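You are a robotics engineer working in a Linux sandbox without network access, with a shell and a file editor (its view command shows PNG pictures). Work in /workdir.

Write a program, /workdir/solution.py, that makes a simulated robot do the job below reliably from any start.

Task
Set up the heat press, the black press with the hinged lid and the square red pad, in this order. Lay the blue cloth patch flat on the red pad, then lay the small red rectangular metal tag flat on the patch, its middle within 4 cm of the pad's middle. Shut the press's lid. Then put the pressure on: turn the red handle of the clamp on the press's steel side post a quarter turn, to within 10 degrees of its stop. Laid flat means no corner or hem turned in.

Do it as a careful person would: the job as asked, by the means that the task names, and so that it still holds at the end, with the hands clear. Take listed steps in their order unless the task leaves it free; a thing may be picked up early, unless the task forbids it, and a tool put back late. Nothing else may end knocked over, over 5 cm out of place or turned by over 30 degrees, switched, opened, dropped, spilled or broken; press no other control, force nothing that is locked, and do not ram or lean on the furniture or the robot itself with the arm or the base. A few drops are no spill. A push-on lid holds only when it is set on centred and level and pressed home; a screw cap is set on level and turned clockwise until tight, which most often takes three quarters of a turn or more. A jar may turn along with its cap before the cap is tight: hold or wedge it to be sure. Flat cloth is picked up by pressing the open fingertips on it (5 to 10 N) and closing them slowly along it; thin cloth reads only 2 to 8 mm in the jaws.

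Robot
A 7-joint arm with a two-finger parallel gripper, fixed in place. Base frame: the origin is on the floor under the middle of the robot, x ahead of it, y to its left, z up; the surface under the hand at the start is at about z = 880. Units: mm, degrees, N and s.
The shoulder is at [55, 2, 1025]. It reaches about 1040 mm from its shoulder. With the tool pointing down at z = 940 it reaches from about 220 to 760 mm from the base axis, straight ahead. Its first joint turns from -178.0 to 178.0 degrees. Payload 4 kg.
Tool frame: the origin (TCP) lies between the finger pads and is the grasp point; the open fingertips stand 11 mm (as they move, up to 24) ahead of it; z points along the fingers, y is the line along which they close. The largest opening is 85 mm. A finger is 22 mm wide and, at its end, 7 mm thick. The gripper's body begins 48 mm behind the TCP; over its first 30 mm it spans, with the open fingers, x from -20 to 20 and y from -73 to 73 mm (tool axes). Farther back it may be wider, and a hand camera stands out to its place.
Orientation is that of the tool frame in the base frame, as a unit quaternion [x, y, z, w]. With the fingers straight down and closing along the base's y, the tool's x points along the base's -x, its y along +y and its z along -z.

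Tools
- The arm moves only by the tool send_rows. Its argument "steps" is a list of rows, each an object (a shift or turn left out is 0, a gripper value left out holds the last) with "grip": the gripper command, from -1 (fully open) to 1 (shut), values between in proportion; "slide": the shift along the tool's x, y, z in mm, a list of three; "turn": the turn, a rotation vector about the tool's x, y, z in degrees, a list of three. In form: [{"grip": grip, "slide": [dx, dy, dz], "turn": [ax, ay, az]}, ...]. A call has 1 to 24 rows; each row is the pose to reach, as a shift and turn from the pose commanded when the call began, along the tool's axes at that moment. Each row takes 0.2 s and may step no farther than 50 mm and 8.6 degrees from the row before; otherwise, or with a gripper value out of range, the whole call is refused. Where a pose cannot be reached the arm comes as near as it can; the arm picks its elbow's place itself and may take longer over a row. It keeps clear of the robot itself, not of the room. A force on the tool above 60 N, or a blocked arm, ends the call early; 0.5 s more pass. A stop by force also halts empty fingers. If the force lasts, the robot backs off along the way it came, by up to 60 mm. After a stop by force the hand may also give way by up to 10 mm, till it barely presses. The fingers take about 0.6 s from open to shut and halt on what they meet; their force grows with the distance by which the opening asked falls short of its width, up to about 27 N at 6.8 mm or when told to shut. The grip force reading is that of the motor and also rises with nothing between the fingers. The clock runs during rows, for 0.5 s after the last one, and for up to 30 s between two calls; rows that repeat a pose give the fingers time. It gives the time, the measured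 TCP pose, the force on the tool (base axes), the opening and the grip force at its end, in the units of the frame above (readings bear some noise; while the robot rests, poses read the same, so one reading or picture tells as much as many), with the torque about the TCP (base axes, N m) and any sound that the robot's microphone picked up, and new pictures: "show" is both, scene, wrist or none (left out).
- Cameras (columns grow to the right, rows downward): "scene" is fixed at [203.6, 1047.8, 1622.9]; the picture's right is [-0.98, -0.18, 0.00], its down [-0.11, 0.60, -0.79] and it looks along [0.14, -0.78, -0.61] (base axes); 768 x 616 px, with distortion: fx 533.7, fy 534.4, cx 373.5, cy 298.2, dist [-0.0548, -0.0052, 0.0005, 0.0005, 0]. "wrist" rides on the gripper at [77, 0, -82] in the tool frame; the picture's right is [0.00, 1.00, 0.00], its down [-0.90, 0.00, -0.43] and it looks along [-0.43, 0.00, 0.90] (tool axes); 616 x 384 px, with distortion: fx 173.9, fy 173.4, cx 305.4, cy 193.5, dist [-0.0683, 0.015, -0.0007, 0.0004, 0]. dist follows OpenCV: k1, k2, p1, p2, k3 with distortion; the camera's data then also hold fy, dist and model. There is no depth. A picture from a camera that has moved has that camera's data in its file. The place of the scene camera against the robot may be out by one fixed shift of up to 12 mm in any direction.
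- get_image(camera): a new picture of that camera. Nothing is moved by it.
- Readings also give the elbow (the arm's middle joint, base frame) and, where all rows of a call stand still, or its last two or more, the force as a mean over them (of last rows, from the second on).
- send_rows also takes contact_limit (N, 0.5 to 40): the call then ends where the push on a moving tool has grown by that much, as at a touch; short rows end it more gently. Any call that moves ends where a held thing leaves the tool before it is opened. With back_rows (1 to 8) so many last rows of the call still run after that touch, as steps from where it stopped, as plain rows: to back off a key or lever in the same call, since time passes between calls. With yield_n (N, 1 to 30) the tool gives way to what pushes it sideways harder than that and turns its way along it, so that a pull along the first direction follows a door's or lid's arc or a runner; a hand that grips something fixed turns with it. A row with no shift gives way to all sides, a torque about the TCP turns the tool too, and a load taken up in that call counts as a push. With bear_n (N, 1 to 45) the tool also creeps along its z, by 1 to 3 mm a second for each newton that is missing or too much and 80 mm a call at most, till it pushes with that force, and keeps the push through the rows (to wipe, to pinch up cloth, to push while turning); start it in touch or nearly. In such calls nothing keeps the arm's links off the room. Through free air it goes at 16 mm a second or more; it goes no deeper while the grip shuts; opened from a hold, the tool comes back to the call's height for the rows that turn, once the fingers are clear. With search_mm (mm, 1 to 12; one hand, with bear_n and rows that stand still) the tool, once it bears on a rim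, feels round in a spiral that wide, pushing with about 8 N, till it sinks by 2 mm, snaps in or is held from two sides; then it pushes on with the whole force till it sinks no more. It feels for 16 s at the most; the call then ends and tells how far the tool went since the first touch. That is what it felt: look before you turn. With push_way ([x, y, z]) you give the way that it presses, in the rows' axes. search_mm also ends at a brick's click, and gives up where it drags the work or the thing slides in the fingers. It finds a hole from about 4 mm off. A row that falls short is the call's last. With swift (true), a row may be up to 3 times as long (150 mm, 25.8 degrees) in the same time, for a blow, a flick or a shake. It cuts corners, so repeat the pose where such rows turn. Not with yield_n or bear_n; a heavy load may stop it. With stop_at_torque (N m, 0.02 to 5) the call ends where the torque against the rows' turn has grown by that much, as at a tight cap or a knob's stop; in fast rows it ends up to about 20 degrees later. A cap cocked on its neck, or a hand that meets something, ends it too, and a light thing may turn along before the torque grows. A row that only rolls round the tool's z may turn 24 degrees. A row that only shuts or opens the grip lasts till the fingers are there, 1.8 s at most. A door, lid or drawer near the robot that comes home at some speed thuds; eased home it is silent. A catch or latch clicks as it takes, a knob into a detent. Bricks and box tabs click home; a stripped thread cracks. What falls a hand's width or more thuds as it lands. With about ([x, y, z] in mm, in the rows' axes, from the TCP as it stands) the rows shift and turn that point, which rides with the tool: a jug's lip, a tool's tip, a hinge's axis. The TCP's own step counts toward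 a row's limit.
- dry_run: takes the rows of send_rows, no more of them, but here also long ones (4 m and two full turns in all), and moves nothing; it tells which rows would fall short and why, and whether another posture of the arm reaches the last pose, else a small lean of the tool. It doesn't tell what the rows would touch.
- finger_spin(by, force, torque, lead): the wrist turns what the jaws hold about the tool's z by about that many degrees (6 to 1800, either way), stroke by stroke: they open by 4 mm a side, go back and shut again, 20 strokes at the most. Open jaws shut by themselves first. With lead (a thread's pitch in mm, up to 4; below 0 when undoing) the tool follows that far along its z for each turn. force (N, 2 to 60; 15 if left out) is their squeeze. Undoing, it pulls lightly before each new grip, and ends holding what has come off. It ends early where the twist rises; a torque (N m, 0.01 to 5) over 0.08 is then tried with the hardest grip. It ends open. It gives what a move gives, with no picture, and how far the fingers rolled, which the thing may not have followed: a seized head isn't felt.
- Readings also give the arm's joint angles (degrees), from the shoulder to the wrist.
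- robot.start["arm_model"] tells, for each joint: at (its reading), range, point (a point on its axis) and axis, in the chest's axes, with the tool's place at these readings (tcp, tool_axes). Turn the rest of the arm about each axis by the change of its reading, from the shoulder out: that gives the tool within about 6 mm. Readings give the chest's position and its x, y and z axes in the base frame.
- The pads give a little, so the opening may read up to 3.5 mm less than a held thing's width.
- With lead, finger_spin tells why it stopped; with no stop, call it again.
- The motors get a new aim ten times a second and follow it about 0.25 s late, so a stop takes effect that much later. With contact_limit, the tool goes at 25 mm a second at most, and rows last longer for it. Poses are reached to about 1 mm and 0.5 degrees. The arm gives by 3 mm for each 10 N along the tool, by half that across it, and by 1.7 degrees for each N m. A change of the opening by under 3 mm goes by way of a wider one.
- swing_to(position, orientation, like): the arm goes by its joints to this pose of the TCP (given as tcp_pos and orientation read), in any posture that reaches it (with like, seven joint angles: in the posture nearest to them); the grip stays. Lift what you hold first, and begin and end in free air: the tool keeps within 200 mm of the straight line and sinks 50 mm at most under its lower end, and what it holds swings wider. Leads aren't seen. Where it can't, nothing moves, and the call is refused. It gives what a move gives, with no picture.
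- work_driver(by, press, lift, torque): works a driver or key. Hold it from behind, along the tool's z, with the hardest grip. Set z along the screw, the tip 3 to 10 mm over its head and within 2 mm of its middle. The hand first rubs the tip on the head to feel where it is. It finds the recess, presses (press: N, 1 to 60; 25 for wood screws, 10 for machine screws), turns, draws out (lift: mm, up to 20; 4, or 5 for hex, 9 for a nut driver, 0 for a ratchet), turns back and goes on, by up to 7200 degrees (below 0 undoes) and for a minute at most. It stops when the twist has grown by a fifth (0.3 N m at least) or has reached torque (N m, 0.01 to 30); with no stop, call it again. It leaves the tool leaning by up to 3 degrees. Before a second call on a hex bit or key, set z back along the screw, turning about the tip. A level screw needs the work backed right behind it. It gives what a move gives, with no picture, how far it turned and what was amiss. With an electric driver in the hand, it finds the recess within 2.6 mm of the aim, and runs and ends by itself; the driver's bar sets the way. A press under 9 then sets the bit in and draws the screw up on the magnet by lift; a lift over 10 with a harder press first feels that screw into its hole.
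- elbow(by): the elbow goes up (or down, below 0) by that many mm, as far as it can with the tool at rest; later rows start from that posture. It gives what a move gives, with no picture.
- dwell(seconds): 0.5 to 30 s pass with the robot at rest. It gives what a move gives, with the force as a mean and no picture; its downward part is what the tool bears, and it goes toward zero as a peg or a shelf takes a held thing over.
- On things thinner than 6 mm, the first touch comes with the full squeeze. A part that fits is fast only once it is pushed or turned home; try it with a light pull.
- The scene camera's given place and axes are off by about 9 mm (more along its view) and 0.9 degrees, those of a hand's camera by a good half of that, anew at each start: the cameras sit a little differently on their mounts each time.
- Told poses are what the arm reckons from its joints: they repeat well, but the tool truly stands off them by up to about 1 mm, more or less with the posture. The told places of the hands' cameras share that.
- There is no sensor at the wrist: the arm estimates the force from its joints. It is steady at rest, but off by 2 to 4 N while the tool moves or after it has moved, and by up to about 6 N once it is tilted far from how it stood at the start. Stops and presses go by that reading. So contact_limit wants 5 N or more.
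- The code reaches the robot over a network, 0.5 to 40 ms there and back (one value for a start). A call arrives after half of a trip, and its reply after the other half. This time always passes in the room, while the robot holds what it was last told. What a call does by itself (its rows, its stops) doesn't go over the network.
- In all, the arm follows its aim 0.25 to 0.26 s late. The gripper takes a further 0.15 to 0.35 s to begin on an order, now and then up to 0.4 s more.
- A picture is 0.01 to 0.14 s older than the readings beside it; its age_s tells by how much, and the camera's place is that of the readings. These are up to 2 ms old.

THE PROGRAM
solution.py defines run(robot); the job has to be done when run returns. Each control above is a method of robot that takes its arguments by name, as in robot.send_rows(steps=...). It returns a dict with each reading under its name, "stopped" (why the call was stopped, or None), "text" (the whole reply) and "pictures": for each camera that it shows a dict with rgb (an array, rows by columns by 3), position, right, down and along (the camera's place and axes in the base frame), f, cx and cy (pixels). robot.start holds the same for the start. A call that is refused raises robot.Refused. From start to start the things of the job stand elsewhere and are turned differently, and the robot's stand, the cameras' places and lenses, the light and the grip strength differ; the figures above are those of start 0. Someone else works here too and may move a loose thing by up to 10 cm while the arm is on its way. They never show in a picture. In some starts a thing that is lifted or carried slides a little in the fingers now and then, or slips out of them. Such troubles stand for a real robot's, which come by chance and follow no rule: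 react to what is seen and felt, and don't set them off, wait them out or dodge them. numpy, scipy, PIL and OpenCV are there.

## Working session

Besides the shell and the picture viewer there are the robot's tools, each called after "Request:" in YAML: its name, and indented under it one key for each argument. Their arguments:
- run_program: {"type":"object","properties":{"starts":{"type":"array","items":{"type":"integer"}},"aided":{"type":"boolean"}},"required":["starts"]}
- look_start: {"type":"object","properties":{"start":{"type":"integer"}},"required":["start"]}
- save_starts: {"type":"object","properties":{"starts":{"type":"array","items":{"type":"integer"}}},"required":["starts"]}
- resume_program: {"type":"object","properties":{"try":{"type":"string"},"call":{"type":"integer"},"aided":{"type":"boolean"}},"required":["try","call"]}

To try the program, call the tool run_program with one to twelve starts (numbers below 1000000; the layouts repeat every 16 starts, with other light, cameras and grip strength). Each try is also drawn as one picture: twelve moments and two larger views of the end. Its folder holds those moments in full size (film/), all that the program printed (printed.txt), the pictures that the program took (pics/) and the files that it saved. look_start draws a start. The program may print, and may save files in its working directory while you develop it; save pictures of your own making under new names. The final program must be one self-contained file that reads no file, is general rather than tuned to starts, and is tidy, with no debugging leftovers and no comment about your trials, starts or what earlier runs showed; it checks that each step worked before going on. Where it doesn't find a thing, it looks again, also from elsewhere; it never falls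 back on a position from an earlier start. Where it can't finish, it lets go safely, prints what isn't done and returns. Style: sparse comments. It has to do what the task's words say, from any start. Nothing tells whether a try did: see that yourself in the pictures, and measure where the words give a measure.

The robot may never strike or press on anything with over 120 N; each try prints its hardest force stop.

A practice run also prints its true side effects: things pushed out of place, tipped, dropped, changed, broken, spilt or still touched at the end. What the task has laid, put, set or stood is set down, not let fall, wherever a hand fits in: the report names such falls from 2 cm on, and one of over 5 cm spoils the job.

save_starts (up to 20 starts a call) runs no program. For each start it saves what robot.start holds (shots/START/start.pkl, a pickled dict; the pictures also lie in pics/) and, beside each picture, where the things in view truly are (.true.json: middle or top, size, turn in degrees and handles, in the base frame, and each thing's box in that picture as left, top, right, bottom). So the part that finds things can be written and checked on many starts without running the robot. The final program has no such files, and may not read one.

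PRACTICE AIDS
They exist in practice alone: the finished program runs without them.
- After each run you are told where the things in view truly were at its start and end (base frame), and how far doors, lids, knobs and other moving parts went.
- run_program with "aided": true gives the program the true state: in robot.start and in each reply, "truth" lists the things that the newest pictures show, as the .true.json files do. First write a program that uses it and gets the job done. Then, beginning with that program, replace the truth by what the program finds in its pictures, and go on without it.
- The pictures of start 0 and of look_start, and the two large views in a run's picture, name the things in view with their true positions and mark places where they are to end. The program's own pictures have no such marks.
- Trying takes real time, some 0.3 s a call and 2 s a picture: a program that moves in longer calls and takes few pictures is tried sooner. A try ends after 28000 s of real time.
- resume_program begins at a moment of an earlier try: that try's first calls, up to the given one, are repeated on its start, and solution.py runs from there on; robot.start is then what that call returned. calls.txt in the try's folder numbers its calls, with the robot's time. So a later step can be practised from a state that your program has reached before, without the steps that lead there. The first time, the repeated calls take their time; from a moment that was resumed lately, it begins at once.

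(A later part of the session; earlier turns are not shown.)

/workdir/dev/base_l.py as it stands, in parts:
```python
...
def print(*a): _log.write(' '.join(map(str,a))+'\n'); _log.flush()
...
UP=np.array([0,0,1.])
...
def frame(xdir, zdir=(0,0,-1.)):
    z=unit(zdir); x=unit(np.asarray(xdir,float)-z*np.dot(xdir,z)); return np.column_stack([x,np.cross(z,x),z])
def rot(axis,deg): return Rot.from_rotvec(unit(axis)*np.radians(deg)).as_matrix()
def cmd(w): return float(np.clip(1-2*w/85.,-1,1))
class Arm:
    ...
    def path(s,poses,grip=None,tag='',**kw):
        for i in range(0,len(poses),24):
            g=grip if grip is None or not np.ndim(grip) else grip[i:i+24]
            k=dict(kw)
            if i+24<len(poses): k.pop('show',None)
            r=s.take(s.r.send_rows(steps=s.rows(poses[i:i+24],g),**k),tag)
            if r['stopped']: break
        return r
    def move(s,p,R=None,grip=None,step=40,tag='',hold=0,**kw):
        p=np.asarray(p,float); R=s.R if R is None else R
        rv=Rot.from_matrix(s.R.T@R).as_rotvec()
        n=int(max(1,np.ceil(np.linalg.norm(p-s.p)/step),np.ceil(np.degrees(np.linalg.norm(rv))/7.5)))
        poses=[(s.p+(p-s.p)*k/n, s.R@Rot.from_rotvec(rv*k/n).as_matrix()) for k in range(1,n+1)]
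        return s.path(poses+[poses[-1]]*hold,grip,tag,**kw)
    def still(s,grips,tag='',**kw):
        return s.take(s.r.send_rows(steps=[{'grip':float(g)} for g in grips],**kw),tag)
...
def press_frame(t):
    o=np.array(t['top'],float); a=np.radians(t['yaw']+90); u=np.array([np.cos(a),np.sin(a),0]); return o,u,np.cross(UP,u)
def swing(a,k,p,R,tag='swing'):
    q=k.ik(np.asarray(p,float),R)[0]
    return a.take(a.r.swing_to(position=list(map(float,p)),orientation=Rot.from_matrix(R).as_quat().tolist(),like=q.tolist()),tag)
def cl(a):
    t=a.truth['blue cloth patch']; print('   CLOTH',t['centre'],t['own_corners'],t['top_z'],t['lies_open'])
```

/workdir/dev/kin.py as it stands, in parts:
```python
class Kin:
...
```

```bash
cd /workdir; cat > dev/e3.py <<'E'
def run(robot):
    a=Arm(robot); k=Kin(robot.start)
    def tg():
        t=a.truth['red aluminium tag']; print('   TAG',t['centre'],t['yaw'],t['tilt'],t['foot_top_z'])
    first=True
    for lean,turn,W,sh,f in [(6,0,30,0,1.5),(9,0,30,0,1.5),(-12,0,30,12,1.5),(30,0,30,0,1.5),(15,0,30,-12,0),(15,-90,60,0,1.5),(-24,-90,60,4,1.5),(10,-90,60,-4,1)]:
        print('=====',lean,turn,W,sh,f)
        t=a.truth['red aluminium tag']; c=np.array(t['centre'],float); c[2]=880
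        x=np.array([np.cos(np.radians(t['yaw'])),np.sin(np.radians(t['yaw'])),0])
        if x@c<0: x=-x
        x=rot(UP,turn)@x
        R=frame(x)@rot([0,1,0],lean)
        low=np.array([-11*np.sign(lean)*0.7,0,23. if W==30 else 19])
        g=c-R@low+UP+x*sh
        if first: swing(a,k,g+UP*200,R); first=False
        a.move(g+UP*25,R,grip=cmd(W+10),tag='near')
        a.move(g+UP*5,R,tag='near')
        a.move(g-UP*8,R,step=2,contact_limit=5,tag='touch')
        if f: a.move(a.p-UP*f,R,tag='press')
        a.still([cmd(W+2),cmd(W-5),cmd(W-12)],tag='close')
        z=a.p.copy()
        a.move(a.p+UP*25,R,step=10,tag='lift'); tg()
        if a.last['opening']>W-4: a.move(z+UP*1,R,step=10,tag='down')
        a.still([cmd(W+10)],tag='open')
        a.move(a.p+UP*25,R,step=15,tag='up')
E
cat dev/base_l.py dev/kin.py dev/e3.py > solution.py
cat > dev/vis.py <<'E'
import json,cv2,numpy as np
def load(path):
    c=json.load(open(path.replace('.png','.json'))); c={k:(np.array(v,float) if isinstance(v,list) else v) for k,v in c.items()}
    c['rgb']=cv2.imread(path)[:,:,::-1].copy(); return c
def proj(c,P):
    P=np.asarray(P,float); A=np.array([c['right'],c['down'],c['along']]); q=(P-c['position'])@A.T
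    x=q[...,0]/q[...,2]; y=q[...,1]/q[...,2]; r=x*x+y*y; k1,k2,p1,p2,k3=c['dist']; s=1+r*(k1+r*(k2+r*k3))
    return np.stack([c['f']*(x*s+2*p1*x*y+p2*(r+2*x*x))+c['cx'],c['fy']*(y*s+p1*(r+2*y*y)+2*p2*x*y)+c['cy']],-1)
E
python3 - <<'E'
import sys,pickle; sys.path.insert(0,'dev')
from vis import *; from lib import *
out=[]
for i,ax in ((4,0),(0,0),(14,1),(10,0)):
    s=pickle.load(open(f'shots/{i}/start.pkl','rb')); c=s['pictures']['scene']; R=Rot.from_quat(s['orientation']).as_matrix(); p=np.array(s['tcp_pos'])
    a,b=np.meshgrid(np.arange(-130,130,.7),np.arange(-400,50,.7))
    P=p+a[...,None]*R[:,ax]+b[...,None]*R[:,2]; uv=proj(c,P).astype(np.float32)
    im=cv2.remap(c['rgb'][:,:,::-1].copy(),uv[...,0],uv[...,1],cv2.INTER_CUBIC)
    for t in range(-100,101,50): cv2.line(im,(int((t+130)/.7),0),(int((t+130)/.7),999),(0,255,0),1)
    for t in range(-350,50,50): cv2.line(im,(0,int((t+400)/.7)),(999,int((t+400)/.7)),(0,255,0),1)
    out.append(im)
cv2.imwrite('pics/a.png',np.hstack(out))
E
```

```text
(no output)
```

Request:
run_program:
  starts: [12]
  aided: true

```text
start 12: the program ran to its end; ended at 96 s after 68 calls; force stops 1, the hardest at 62 N; side effects: none; picture: runs/008_start12/film.png
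truly, at the start (base frame, mm): blue cloth patch middle [274.0, 397.0, 883.0], its own corners [[224.0, 451.0, 883.0], [224.0, 352.0, 886.0], [322.0, 344.0, 884.0], [322.0, 443.0, 885.0]], 100% lying open; heat press pad top [485.0, 230.0, 952.0], turned -90.0 degrees; red aluminium tag middle [329.0, 511.0, 881.0], turned -67.0 degrees; heat press lid middle [580.0, 230.0, 1102.0], turned to 70.0 degrees (shut 0.0, open 70.0); heat press clamp lever middle [426.0, 69.0, 1014.0], turned to 0.0 degrees (shut 0.0, open 90.0); heat press clamp sleeve middle [430.0, 114.0, 1024.0], slid to -0.0 (shut 0.0, open 10.0); scrap granulator lid middle [524.0, -160.0, 1106.0], turned to -0.0 degrees (shut 0.0, open 100.0); swarf brush middle [400.0, 30.0, 897.0], turned -90.0 degrees; scrap granulator front roller middle [517.0, -160.0, 1033.0], turned to -0.0 degrees (shut 0.0, open 360.0); scrap granulator rear roller middle [542.0, -160.0, 1033.0], turned to -0.0 degrees (shut 0.0, open 360.0); heat press power switch middle [367.0, 145.0, 915.0], turned to -0.0 degrees (shut 0.0, open 24.0); red failed print middle [290.0, -125.0, 893.0], turned -88.0 degrees; heat press heat dial middle [362.0, 210.0, 917.0], turned to 0.0 degrees (shut 0.0, open 240.0); scrap granulator flake box middle [521.0, -160.0, 915.0], slid to 0.0 (shut 0.0, open 100.0); yellow failed print middle [290.0, -175.0, 893.0], turned -87.0 degrees; failed prints tray middle [290.0, -200.0, 889.0], turned -90.0 degrees
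truly, at the end (base frame, mm): blue cloth patch middle [274.0, 397.0, 883.0], its own corners [[224.0, 451.0, 883.0], [224.0, 352.0, 886.0], [322.0, 344.0, 884.0], [322.0, 443.0, 885.0]], 100% lying open; heat press pad top [485.0, 229.0, 952.0], turned -90.0 degrees; red aluminium tag middle [394.0, 530.0, 881.0], turned -42.0 degrees; heat press lid middle [580.0, 229.0, 1102.0], turned to 69.9 degrees (shut 0.0, open 70.0); heat press clamp lever middle [427.0, 68.0, 1014.0], turned to 0.2 degrees (shut 0.0, open 90.0); teal button badge middle [300.0, 580.0, 883.0], turned -90.0 degrees; yellow button badge middle [300.0, 640.0, 883.0], turned -90.0 degrees; badge press ram middle [490.0, 600.0, 1036.0], slid to 0.0 (shut 0.0, open 43.0); red button badge middle [300.0, 700.0, 883.0], turned -90.0 degrees; badge press lever middle [486.0, 560.0, 1146.0], turned to -0.0 degrees (shut 0.0, open 80.0); white cloth patch middle [274.0, 267.0, 883.0], its own corners [[224.0, 321.0, 884.0], [224.0, 222.0, 883.0], [322.0, 214.0, 883.0], [323.0, 313.0, 883.0]], 100% lying open; heat press heat dial middle [363.0, 209.0, 917.0], turned to 0.0 degrees (shut 0.0, open 240.0); heat press middle [510.0, 227.0, 967.0], turned -90.0 degrees; heat press power switch middle [368.0, 144.0, 915.0], turned to -0.0 degrees (shut 0.0, open 24.0); heat press clamp sleeve middle [431.0, 113.0, 1024.0], slid to -0.0 (shut 0.0, open 10.0)
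truly, parts that move: heat press lid turns from 0 (shut) to 70 (open) degrees: 70 at the start, 69.9 to 70 on the way, 69.9 at the end; heat press clamp lever turns from 0 (shut) to 90 (open) degrees: 0 at the start, 0 to 0.2 on the way, 0.2 at the end; heat press clamp sleeve slides from 0 (shut) to 10 (open) mm: -0 at the start, -0 to -0 on the way, -0 at the end; scrap granulator lid turns from 0 (shut) to 100 (open) degrees: -0 at the start, -0 to -0 on the way, -0 at the end; scrap granulator front roller turns from 0 (shut) to 360 (open) degrees: -0 at the start, -0 to -0 on the way, -0 at the end; scrap granulator rear roller turns from 0 (shut) to 360 (open) degrees: -0 at the start, -0 to -0 on the way, -0 at the end; heat press power switch turns from 0 (shut) to 24 (open) degrees: -0 at the start, -0 to -0 on the way, -0 at the end; heat press heat dial turns from 0 (shut) to 240 (open) degrees: 0 at the start, 0 to 0 on the way, 0 at the end
```

```bash
cd /workdir; d=$(ls -d runs/* | tail -1); grep -E '^(==|close|   TAG)' $d/log.txt | sed 's/ q=\[[^]]*\]//; s/ M=\[[^]]*\]//; s/ None \[\]//' | cut -c1-120
```

```text
===== 6 0 30 0 1.5
close t=16.4 p=[326.1 516.  905.4] F=[-0.8, -1.9, 5.7] o=17.6 g=0.0
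   TAG [392.0, 530.0, 881.0] -43.0 0 [880.0, 882.0]
===== 9 0 30 0 1.5
close t=26.1 p=[389.5 532.7 905. ] F=[-1.1, -0.5, 6.5] o=29.5 g=36.9
   TAG [392.0, 530.0, 903.0] -44.0 0 [902.0, 904.0]
===== -12 0 30 12 1.5
close t=36.7 p=[383.2 538.1 905.4] F=[-1.0, -3.2, 5.2] o=29.5 g=36.6
   TAG [392.0, 531.0, 904.0] -43.0 0 [903.0, 905.0]
===== 30 0 30 0 1.5
close t=47.5 p=[396.3 527.6 910.6] F=[-0.4, -0.4, 1.4] o=17.6 g=0.1
   TAG [392.0, 531.0, 881.0] -42.0 0 [880.0, 882.0]
===== 15 0 30 -12 0
close t=55.8 p=[406.2 530.8 930.4] F=[1.5, 0.2, 7.6] o=18.1 g=0.8
   TAG [392.0, 531.0, 881.0] -42.0 0 [880.0, 882.0]
===== 15 -90 60 0 1.5
close t=68.7 p=[393.  533.9 901.5] F=[-0.7, -2.0, 6.4] o=59.6 g=36.7
   TAG [392.0, 529.0, 902.0] -43.0 1 [901.0, 903.0]
===== -24 -90 60 4 1.5
close t=81.5 p=[385.4 553.3 959. ] F=[-0.2, 1.7, 6.5] o=48.0 g=0.1 None ['stops so far: 2, the hardest at 62 N']
   TAG [392.0, 531.0, 881.0] -42.0 0 [880.0, 882.0]
===== 10 -90 60 -4 1
close t=91.7 p=[392.5 531.1 901.2] F=[-0.8, -1.0, 7.3] o=59.6 g=36.4 None ['stops so far: 2, the hardest at 62 N']
   TAG [393.0, 530.0, 901.0] -42.0 0 [900.0, 902.0]
```

View /workdir/pics/a.png

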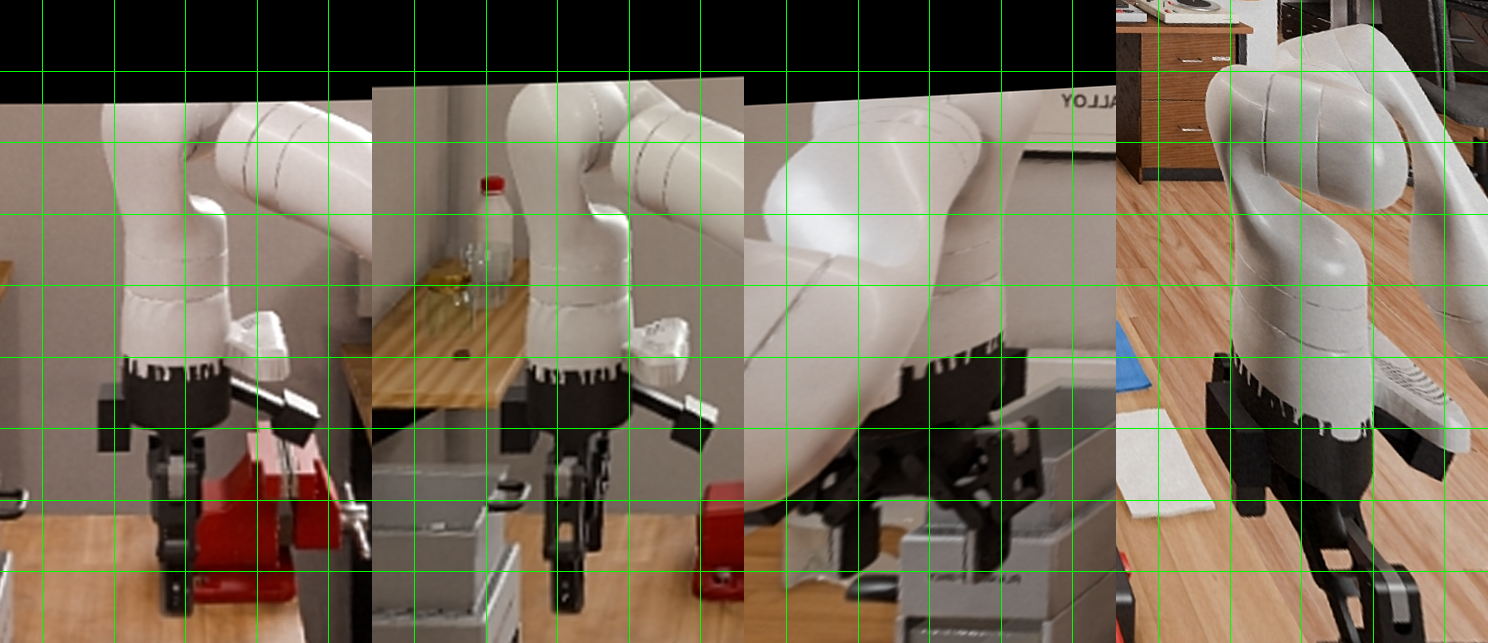

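```bash
cd /workdir
python3 - <<'E'
import sys,pickle,json,itertools; sys.path.insert(0,'dev')
from vis import *; from lib import *
def boxes(lid=70):
    I=np.eye(3); L=rot([0,1,0],lid); H=np.array([143,0,23.]); P=np.array([-55,-116,0.])
    return [(I,0,(-130,-113,-72),(165,113,-10)),(I,0,(-90,-90,-10),(90,90,0)),(I,0,(110,-80,-10),(160,80,40)),
      (L,H,(-248,-106,-22),(-15,106,25)),(L,H,(-298,-62,-6),(-248,62,15)),(I,P,(-12,-12,-10),(12,12,103)),(I,P,(-50,-8,42),(0,8,72)),(I,P,(-10,-102,53),(10,0,73))]
out=[]
for i,crop in ((3,(230,130,530,460)),(12,(200,190,420,460)),(10,(340,230,640,616))):
    s=pickle.load(open(f'shots/{i}/start.pkl','rb')); c=s['pictures']['scene']
    T={t['name']:t for t in json.load(open(f'shots/{i}/pics/000_scene.true.json'))['things']}
    o,u,v=press_frame(T['heat press pad']); A=np.array([u,v,UP])
    b=T['heat press']['box']; im=c['rgb'][:,:,::-1].copy(); S=3
    red=(im[...,2].astype(int)-2*im[...,1]+im[...,0]>60).astype(np.uint8); n,l,st,ce=cv2.connectedComponentsWithStats(red)
    pc=proj(c,o); k=l[int(pc[1]),int(pc[0])]; off=ce[k]-proj(c,o+np.array([[90,90,0],[90,-90,0],[-90,90,0],[-90,-90,0]])@A).mean(0)
    if i!=3: off=off*0
    im=cv2.resize(im,None,fx=S,fy=S,interpolation=cv2.INTER_CUBIC)
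    for R,t,lo,hi in boxes():
        C=np.array(list(itertools.product(*zip(lo,hi))),float); uv=((proj(c,o+(C@R.T+t)@A)+off)*S+1).astype(int)
        for a in range(8):
            for d in (1,2,4):
                if not a&d: cv2.line(im,tuple(uv[a]),tuple(uv[a|d]),(0,255,0),1)
    im=im[crop[1]*S:crop[3]*S,crop[0]*S:crop[2]*S]; out.append(cv2.resize(im,None,fx=700/im.shape[0],fy=700/im.shape[0],interpolation=cv2.INTER_AREA))
s=pickle.load(open(f'shots/8/start.pkl','rb')); c=s['pictures']['scene']; o=np.array([535,230,880.])
a,b=np.meshgrid(np.arange(-300,250,1.),np.arange(800,100,-1.))
uv=proj(c,o+np.stack([a,b,0*a],-1)).astype(np.float32); im=cv2.remap(c['rgb'][:,:,::-1].copy(),uv[...,0],uv[...,1],1)
for t in range(0,700,50): cv2.line(im,(t,0),(t,999),(0,255,0),1); cv2.line(im,(0,t),(999,t),(0,255,0),1)
cv2.circle(im,(300-25,800-330),20,(0,0,255),2)
cv2.imwrite('pics/a.png',np.hstack(out[:2]+[im]))
E
```

```text
Traceback (most recent call last):
  File "<stdin>", line 12, in <module>
KeyError: 'heat press'
```

View /workdir/pics/a.png

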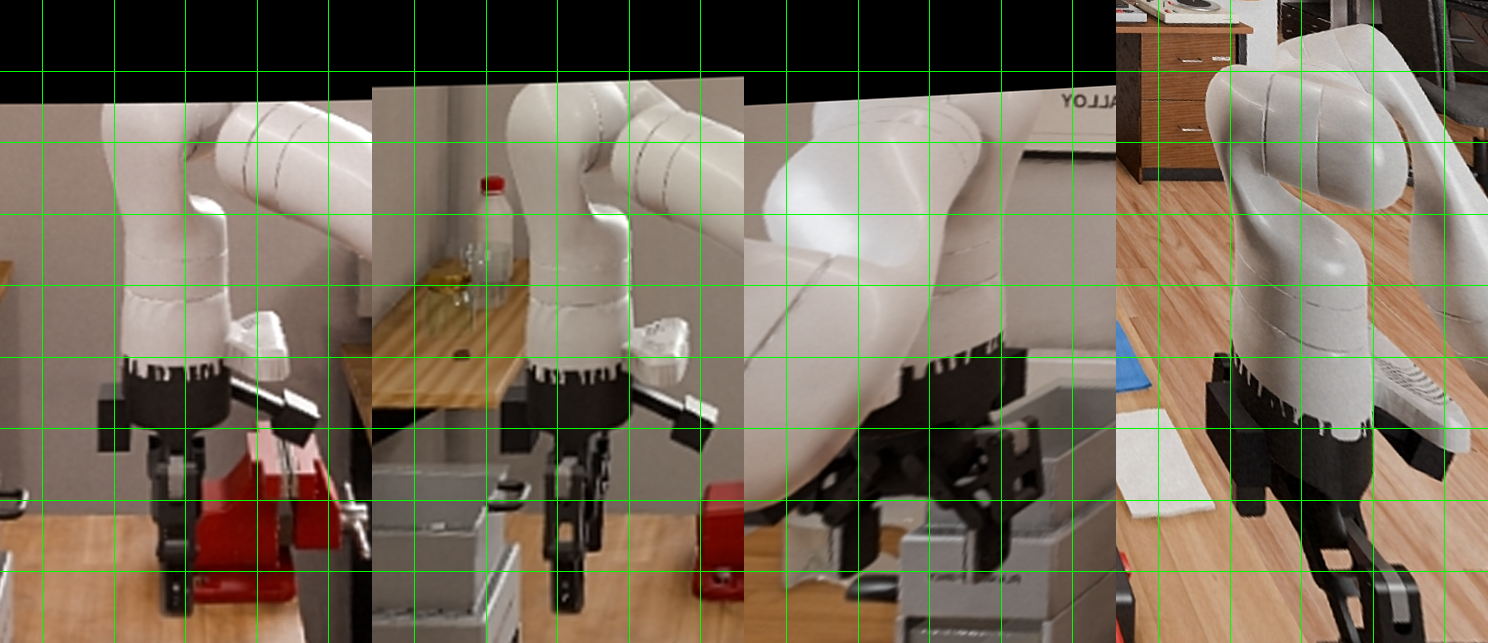

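```bash
cd /workdir; ls; ls dev runs shots/0 shots/0/pics; cat dev/base.py
```

```text
dev
info.py
pics
runs
shots
solution.py
start0
dev:
base.py
base_l.py
e1.py
e2.py
e3.py
kin.py
lib.py
mont.py
vis.py

runs:
002_start14
003_start14
004_start14
005_start3
005_start4
005_start6
005_start8
006_start0
006_start12
006_start15
007_start12
008_start12

shots/0:
pics
start.pkl

shots/0/pics:
000_scene.json
000_scene.png
000_scene.true.json
000_wrist.json
000_wrist.png
000_wrist.true.json
import numpy as np, cv2
from scipy.spatial.transform import Rotation as Rot, Slerp
np.set_printoptions(precision=1, suppress=True, linewidth=160)
UP=np.array([0,0,1.])
def unit(v): return np.asarray(v,float)/np.linalg.norm(v)
def frame(xdir, zdir=(0,0,-1.)):
    z=unit(zdir); x=unit(np.asarray(xdir,float)-z*np.dot(xdir,z)); return np.column_stack([x,np.cross(z,x),z])
def rot(axis,deg): return Rot.from_rotvec(unit(axis)*np.radians(deg)).as_matrix()
def cmd(w): return float(np.clip(1-2*w/85.,-1,1))
class Arm:
    def __init__(s,robot): s.r=robot; s.take(robot.start,'start'); s.truth={}; s.upd(robot.start)
    def upd(s,r):
        for t in r.get('truth',[]) or []: s.truth[t['name']]=t
    def take(s,r,tag=''):
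        s.last=r; s.p=np.array(r['tcp_pos'],float); s.R=Rot.from_quat(r['orientation']).as_matrix()
        if hasattr(s,'truth'): s.upd(r)
        extra=[l[:150] for l in r['text'].split('\n') if not l.startswith(('joints allow','stopped in','mean force','t:','tcp_pos','orientation','wrist_force','moment','opening','grip_force','joint angles','elbow','chest'))]
        print(f"{tag} t={r['t']} p={s.p} F={r['wrist_force']} M={r['moment']} o={r['opening']} g={r['grip_force']} q={r['joint angles']} {str(r['stopped'])[:60]} {extra}")
        return r
    def rows(s,poses,grips=None):
        out=[]
        for i,(p,R) in enumerate(poses):
            row={'slide':(s.R.T@(p-s.p)).tolist(),'turn':np.degrees(Rot.from_matrix(s.R.T@R).as_rotvec()).tolist()}
            if grips is not None: row['grip']=float(grips[i] if np.ndim(grips) else grips)
            out.append(row)
        return out
    def path(s,poses,grip=None,tag='',**kw):
        for i in range(0,len(poses),24):
            g=grip if grip is None or not np.ndim(grip) else grip[i:i+24]
            k=dict(kw)
            if i+24<len(poses): k.pop('show',None)
            r=s.take(s.r.send_rows(steps=s.rows(poses[i:i+24],g),**k),tag)
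            if r['stopped']: break
        return r
    def move(s,p,R=None,grip=None,step=40,tag='',hold=0,**kw):
        p=np.asarray(p,float); R=s.R if R is None else R
        rv=Rot.from_matrix(s.R.T@R).as_rotvec()
        n=int(max(1,np.ceil(np.linalg.norm(p-s.p)/step),np.ceil(np.degrees(np.linalg.norm(rv))/7.5)))
        poses=[(s.p+(p-s.p)*k/n, s.R@Rot.from_rotvec(rv*k/n).as_matrix()) for k in range(1,n+1)]
        return s.path(poses+[poses[-1]]*hold,grip,tag,**kw)
    def still(s,grips,tag='',**kw):
        return s.take(s.r.send_rows(steps=[{'grip':float(g)} for g in grips],**kw),tag)
    def look(s,c):
        r=s.r.get_image(camera=c); s.upd(r); return r
def press_frame(t):
    o=np.array(t['top'],float); a=np.radians(t['yaw']+90); u=np.array([np.cos(a),np.sin(a),0]); return o,u,np.cross(UP,u)
def swing(a,k,p,R,tag='swing'):
    q=k.ik(np.asarray(p,float),R)[0]
    return a.take(a.r.swing_to(position=list(map(float,p)),orientation=Rot.from_matrix(R).as_quat().tolist(),like=q.tolist()),tag)
def cl(a):
    t=a.truth['blue cloth patch']; print('   CLOTH',t['centre'],t['own_corners'],t['top_z'],t['lies_open'])
```

```bash
cd /workdir; cat dev/kin.py; cat dev/vis.py; cat dev/mont.py; cat dev/e3.py; cat shots/0/pics/*scene.true.json | head -c 5000
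```

```text
class Kin:
    def __init__(s,start):
        m=start['arm_model']; A=np.array(start['chest axes'],float).T; o=np.array(start['chest position'],float)
        s.at=np.array(m['at'],float); s.lim=np.array(m['range'],float)
        s.pt=np.array(m['point'],float)@A.T+o; s.ax=np.array([unit(a) for a in m['axis']])@A.T
        s.tcp=A@np.array(m['tcp'],float)+o; s.R=Rot.from_matrix(A@np.array(m['tool_axes'],float).T).as_matrix()
    def fk(s,q):
        R=np.eye(3); t=np.zeros(3); pts=[]; axs=[]
        Ms=Rot.from_rotvec(s.ax*np.radians(np.asarray(q)-s.at)[:,None]).as_matrix()
        for p,a,M in zip(s.pt,s.ax,Ms):
            pts.append(R@p+t); axs.append(R@a)
            t=t+R@(p-M@p); R=R@M
        return R@s.tcp+t,R@s.R,np.array(pts),np.array(axs)
    def ik(s,p,R,seed=None):
        best=None
        w=p-R[:,2]*310-s.pt[1]; az=np.degrees(np.arctan2(w[1],w[0]))
        seeds=[seed] if seed is not None else [[az,20,0,80,0,70,j] for j in(-100,0,100)]
        for q in seeds:
            q=np.array(q,float)
            for _ in range(60):
                pp,RR,pts,axs=s.fk(q)
                e=np.r_[(p-pp)/300,Rot.from_matrix(R@RR.T).as_rotvec()]
                J=np.vstack([np.cross(axs,pp-pts).T/300,axs.T]); J[:,2]=0
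                dq=np.degrees(J.T@np.linalg.solve(J@J.T+1e-4*np.eye(6),e))
                q+=dq*min(1,20/(np.abs(dq).max()+1e-9))
                if np.abs(e).max()<5e-4: break
            else: continue
            q=(q+180)%360-180
            m=min((q-s.lim[:,0]).min(),(s.lim[:,1]-q).min())
            if best is None or m>best[1]: best=(q,m)
        return best
import json,cv2,numpy as np
def load(path):
    c=json.load(open(path.replace('.png','.json'))); c={k:(np.array(v,float) if isinstance(v,list) else v) for k,v in c.items()}
    c['rgb']=cv2.imread(path)[:,:,::-1].copy(); return c
def proj(c,P):
    P=np.asarray(P,float); A=np.array([c['right'],c['down'],c['along']]); q=(P-c['position'])@A.T
    x=q[...,0]/q[...,2]; y=q[...,1]/q[...,2]; r=x*x+y*y; k1,k2,p1,p2,k3=c['dist']; s=1+r*(k1+r*(k2+r*k3))
    return np.stack([c['f']*(x*s+2*p1*x*y+p2*(r+2*x*x))+c['cx'],c['fy']*(y*s+p1*(r+2*y*y)+2*p2*x*y)+c['cy']],-1)
import sys
from PIL import Image
# mont.py out cols scale [crop l,t,r,b|-] files...
out,cols,sc,crop=sys.argv[1],int(sys.argv[2]),float(sys.argv[3]),sys.argv[4]
ims=[Image.open(f).convert('RGB') for f in sys.argv[5:]]
if crop!='-': ims=[i.crop(tuple(map(int,crop.split(',')))) for i in ims]
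ims=[i.resize((int(i.width*sc),int(i.height*sc)),Image.LANCZOS) for i in ims]
w=max(i.width for i in ims);h=max(i.height for i in ims)
m=Image.new('RGB',(cols*w,h*((len(ims)+cols-1)//cols)))
for k,i in enumerate(ims): m.paste(i,((k%cols)*w,(k//cols)*h))
m.save(out)
def run(robot):
    a=Arm(robot); k=Kin(robot.start)
    def tg():
        t=a.truth['red aluminium tag']; print('   TAG',t['centre'],t['yaw'],t['tilt'],t['foot_top_z'])
    first=True
    for lean,turn,W,sh,f in [(6,0,30,0,1.5),(9,0,30,0,1.5),(-12,0,30,12,1.5),(30,0,30,0,1.5),(15,0,30,-12,0),(15,-90,60,0,1.5),(-24,-90,60,4,1.5),(10,-90,60,-4,1)]:
        print('=====',lean,turn,W,sh,f)
        t=a.truth['red aluminium tag']; c=np.array(t['centre'],float); c[2]=880
        x=np.array([np.cos(np.radians(t['yaw'])),np.sin(np.radians(t['yaw'])),0])
        if x@c<0: x=-x
        x=rot(UP,turn)@x
        R=frame(x)@rot([0,1,0],lean)
        low=np.array([-11*np.sign(lean)*0.7,0,23. if W==30 else 19])
        g=c-R@low+UP+x*sh
        if first: swing(a,k,g+UP*200,R); first=False
        a.move(g+UP*25,R,grip=cmd(W+10),tag='near')
        a.move(g+UP*5,R,tag='near')
        a.move(g-UP*8,R,step=2,contact_limit=5,tag='touch')
        if f: a.move(a.p-UP*f,R,tag='press')
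        a.still([cmd(W+2),cmd(W-5),cmd(W-12)],tag='close')
        z=a.p.copy()
        a.move(a.p+UP*25,R,step=10,tag='lift'); tg()
        if a.last['opening']>W-4: a.move(z+UP*1,R,step=10,tag='down')
        a.still([cmd(W+10)],tag='open')
        a.move(a.p+UP*25,R,step=15,tag='up')
{"time_s": 0.0, "things": [{"name": "blue cloth patch", "centre": [274.0, 397.0, 883.0], "corners": [[224.0, 451.0, 883.0], [224.0, 352.0, 886.0], [322.0, 344.0, 884.0], [322.0, 443.0, 885.0]], "top_z": 886.0, "own_corners": [[224.0, 451.0, 883.0], [224.0, 352.0, 886.0], [322.0, 344.0, 884.0], [322.0, 443.0, 885.0]], "lies_open": 1.0, "box": [375, 373, 436, 426]}, {"name": "heat press pad", "top": [485.0, 230.0, 952.0], "size": [180.0, 180.0], "yaw": -90.0}, {"name": "red aluminium tag", "centre": [396.0, 667.0, 881.0], "size": [60.0, 30.0, 2.0], "yaw": 105.0, "tilt": 0, "foot_top_z": [880.0, 882.0], "box": [286, 503, 308, 542]}, {"name": "heat press lid", "centre": [580.0, 230.0, 1102.0], "handles": [[534.0, 230.0, 1247.0]], "moves": "turns", "axis": [0.0, 1.0, 0.0], "pivot": [628.0, 230.0, 975.0], "now": 70.0, "shut_open": [0.0, 70.0], "box": [224, 143, 304, 307]}, {"name": "heat press clamp lever", "centre": [426.0, 69.0, 1014.0], "handles": [[430.0, 42.0, 1015.0]], "moves": "turns", "axis": [0.0, 0.0, -1.0], "pivot": [430.0, 114.0, 1015.0], "now": 0.0, "shut_open": [0.0, 90.0], "box": [351, 220, 374, 254]}, {"name": "heat press clamp sleeve", "centre": [430.0, 114.0, 1024.0], "moves": "slides", "axis": [0.0, 0.0, 1.0], "now": -0.0, "shut_open": [0.0, 10.0]}, {"name": "scrap granulator lid", "centre": [524.0, -160.0, 1106.0], "handles": [[445.0, -160.0, 1106.0]], "moves": "turns", "axis": [0.0, 1.0, 0.0], "pivot": [591.0, -160.0, 1105.0], "now": -0.0, "shut_open": [0.0, 100.0], "box":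 [308, 140, 376, 163]}, {"name": "swarf brush", "centre": [400.0, 30.0, 897.0], "size": [95.0, 36.0, 34.0], "yaw": -90.0, "tilt": 0, "foot_top_z": [880.0, 914.0], "box": [366, 254, 386, 277]}, {"name": "heat press power switch", "centre": [367.0, 145.0, 915.0], "handles": [[362.0, 145.0, 921.0], [365.0, 145.0, 908.0]], "moves": "turns", "axis": [0.0, 1.0, 0.0], "pivot": [369.0, 145.0, 916.0], "now": -0.0, "shut_open": [0.0, 24.0], "box": [380, 288, 384, 301]}, {"name": "red failed print", "centre": [290.0, -125.0, 893.0], "size": [36.0, 28.0, 20.0], "yaw": -88.0, "tilt": 0, "foot_top_z": [883.0, 903.0], "box": [423, 236, 435, 249]}, {"name": "heat press heat dial", "centre": [362.0, 210.0, 917.0], "handles": [[359.0, 210.0, 917.0]], "moves": "turns", "axis": [1.0, 0.0, 0.0], "pivot": [370.0, 210.0, 917.0], "now": 0.0, "shut_open": [0.0, 240.0], "box": [374, 309, 382, 317]}, {"name": "scrap granulator flake box", "centre": [521.0, -160.0, 915.0], "handles": [[435.0, -160.0, 930.0]], "moves": "slides", "axis": [-1.0, 0.0, 0.0], "now": 0.0, "shut_open": [0.0, 100.0], "box": [362, 199, 379, 241]}, {"name": "yellow failed print", "centre": [290.0, -175.0, 893.0], "size": [36.0, 28.0, 20.0], "yaw": -87.0, "tilt": 0, "foot_top_z": [883.0, 903.0], "box": [426, 228, 437, 240]}, {"name": "failed prints tray", "centre": [290.0, -200.0, 889.0], "size": [220.0, 100.0, 18.0], "yaw": -90.0, "tilt": 0, "foot_top_z": [880.0, 898.0], "box": [408, 206, 454, 257]}, {"name": "heat press", "centre": [510.0, 227.0, 967.0], "size": [245.0, 280.0, 174.0], "yaw": -90.0, "tilt": 0, "foot_top_z": [880.0, 1054.0], "box": [220, 227, 382, 371]}, {"name": "green failed print", "centre": [290.0, -225.0, 893.0], "size": [36.0, 28.0, 20.0], "yaw": -91.0, "tilt": 0, "foot_top_z": [883.0, 903.0], "box": [427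, 219, 439, 231]}]}
```

```bash
cd /workdir; python3 dev/mont.py pics/a.png 2 1 - shots/0/pics/000_scene.png shots/13/pics/000_scene.png shots/0/pics/000_wrist.png shots/13/pics/000_wrist.png; python3 - <<'E'
import pickle,json
import numpy as np
for s in range(16):
    st=pickle.load(open(f'shots/{s}/start.pkl','rb'))
    T={}
    for c in ('scene','wrist'):
        for t in json.load(open(f'shots/{s}/pics/000_{c}.true.json'))['things']: T[t['name']]=t
    p=T['heat press pad']; o=np.array(p['top']); a=np.radians(p['yaw']+90); u=np.array([np.cos(a),np.sin(a),0]); v=np.cross([0,0,1],u)
    tg=T.get('red aluminium tag'); cl=T.get('blue cloth patch')
    f=lambda c:np.round([(np.array(c)-o)@u,(np.array(c)-o)@v])
    print(s,o,p['yaw'],'tag',tg and (tg['centre'],f(tg['centre']),tg['yaw']),'cloth',cl and f(cl['centre']),'cam',np.round(st['pictures']['scene']['position']), st['tcp_pos'], st['chest position'])
E
```

```text
0 [485. 230. 952.] -90.0 tag ([396.0, 667.0, 881.0], array([-89., 437.]), 105.0) cloth [-211.  167.] cam [ 204. 1048. 1623.] [373.8, 6.1, 1129.3] [0.0, 0.1, 1024.9]
1 [585. 230. 952.] -90.0 tag ([463.0, 610.0, 881.0], array([-122.,  380.]), -118.0) cloth [-211.  167.] cam [ 384. 1083. 2055.] [373.0, -23.1, 1129.5] [0.1, 0.1, 1024.8]
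2 [485. 230. 952.] -90.0 tag ([391.0, 508.0, 881.0], array([-94., 278.]), 129.0) cloth [-211.  167.] cam [ 292. 1115. 1921.] [373.4, -1.8, 1128.9] [-0.1, -0.1, 1024.9]
3 [535. 230. 952.] -90.0 tag ([432.0, 632.0, 881.0], array([-103.,  402.]), 12.0) cloth [-211.  167.] cam [-302.  603. 1556.] [373.7, -9.6, 1128.8] [-0.1, 0.1, 1024.6]
4 [535. 230. 952.] -90.0 tag ([307.0, 558.0, 881.0], array([-228.,  328.]), 96.0) cloth [-211.  167.] cam [ 377.  972. 1599.] [373.5, -11.0, 1129.7] [0.1, 0.1, 1024.8]
5 [485.  80. 952.] -90.0 tag ([257.0, 341.0, 881.0], array([-228.,  261.]), 91.0) cloth [-211.  167.] cam [ 554.  604. 1725.] [480.1, -133.5, 1129.8] [-0.2, -0.1, 1024.8]
6 [535. 230. 952.] -90.0 tag ([551.0, 490.0, 881.0], array([ 16., 260.]), -87.0) cloth [-211.  167.] cam [ 128. 1032. 1986.] [372.9, -21.0, 1128.7] [0.0, 0.0, 1024.7]
7 [485. 230. 952.] -90.0 tag ([428.0, 456.0, 881.0], array([-57., 226.]), -53.0) cloth [-211.  167.] cam [ 258. 1395. 2160.] [374.0, -6.6, 1128.9] [0.1, 0.2, 1024.9]
8 [535. 230. 952.] -90.0 tag ([275.0, 671.0, 881.0], array([-260.,  441.]), -123.0) cloth [-211.  167.] cam [ 400.  857. 1859.] [373.9, -3.6, 1129.3] [0.1, -0.1, 1024.7]
9 [485. 230. 952.] -90.0 tag ([387.0, 482.0, 881.0], array([-98., 252.]), -81.0) cloth [-211.  167.] cam [ 555.  679. 1786.] [374.2, -3.7, 1129.3] [-0.0, 0.1, 1025.0]
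10 [535. 230. 952.] -90.0 tag ([398.0, 579.0, 881.0], array([-137.,  349.]), 103.0) cloth [-211.  167.] cam [ 679. -368. 1640.] [373.9, -11.4, 1129.3] [0.0, -0.1, 1024.8]
11 [585. 280. 952.] -90.0 tag ([471.0, 513.0, 881.0], array([-114.,  233.]), -92.0) cloth [-211.  167.] cam [ 744. -262. 1690.] [374.2, -6.7, 1129.2] [-0.1, 0.0, 1024.9]
12 [485. 230. 952.] -90.0 tag ([329.0, 511.0, 881.0], array([-156.,  281.]), -67.0) cloth [-211.  167.] cam [ 439.  710. 1810.] [374.0, -0.3, 1129.4] [-0.1, 0.0, 1024.7]
13 [ 541. -286.  952.] -135.0 tag ([751.0, 72.0, 881.0], array([-105.,  402.]), -37.0) cloth [-211.  167.] cam [1121. 1092. 1973.] [372.5, 19.0, 1129.4] [0.2, -0.2, 1024.7]
14 [535. 280. 952.] -90.0 tag ([522.0, 470.0, 881.0], array([-13., 190.]), -106.0) cloth [-211.  167.] cam [-177.  633. 1565.] [373.9, 1.5, 1129.0] [-0.1, -0.1, 1024.9]
15 [585. 230. 952.] -90.0 tag ([458.0, 669.0, 881.0], array([-127.,  439.]), -129.0) cloth [-211.  167.] cam [ 576. -316. 1756.] [373.4, -20.4, 1129.4] [-0.0, 0.1, 1024.7]
```

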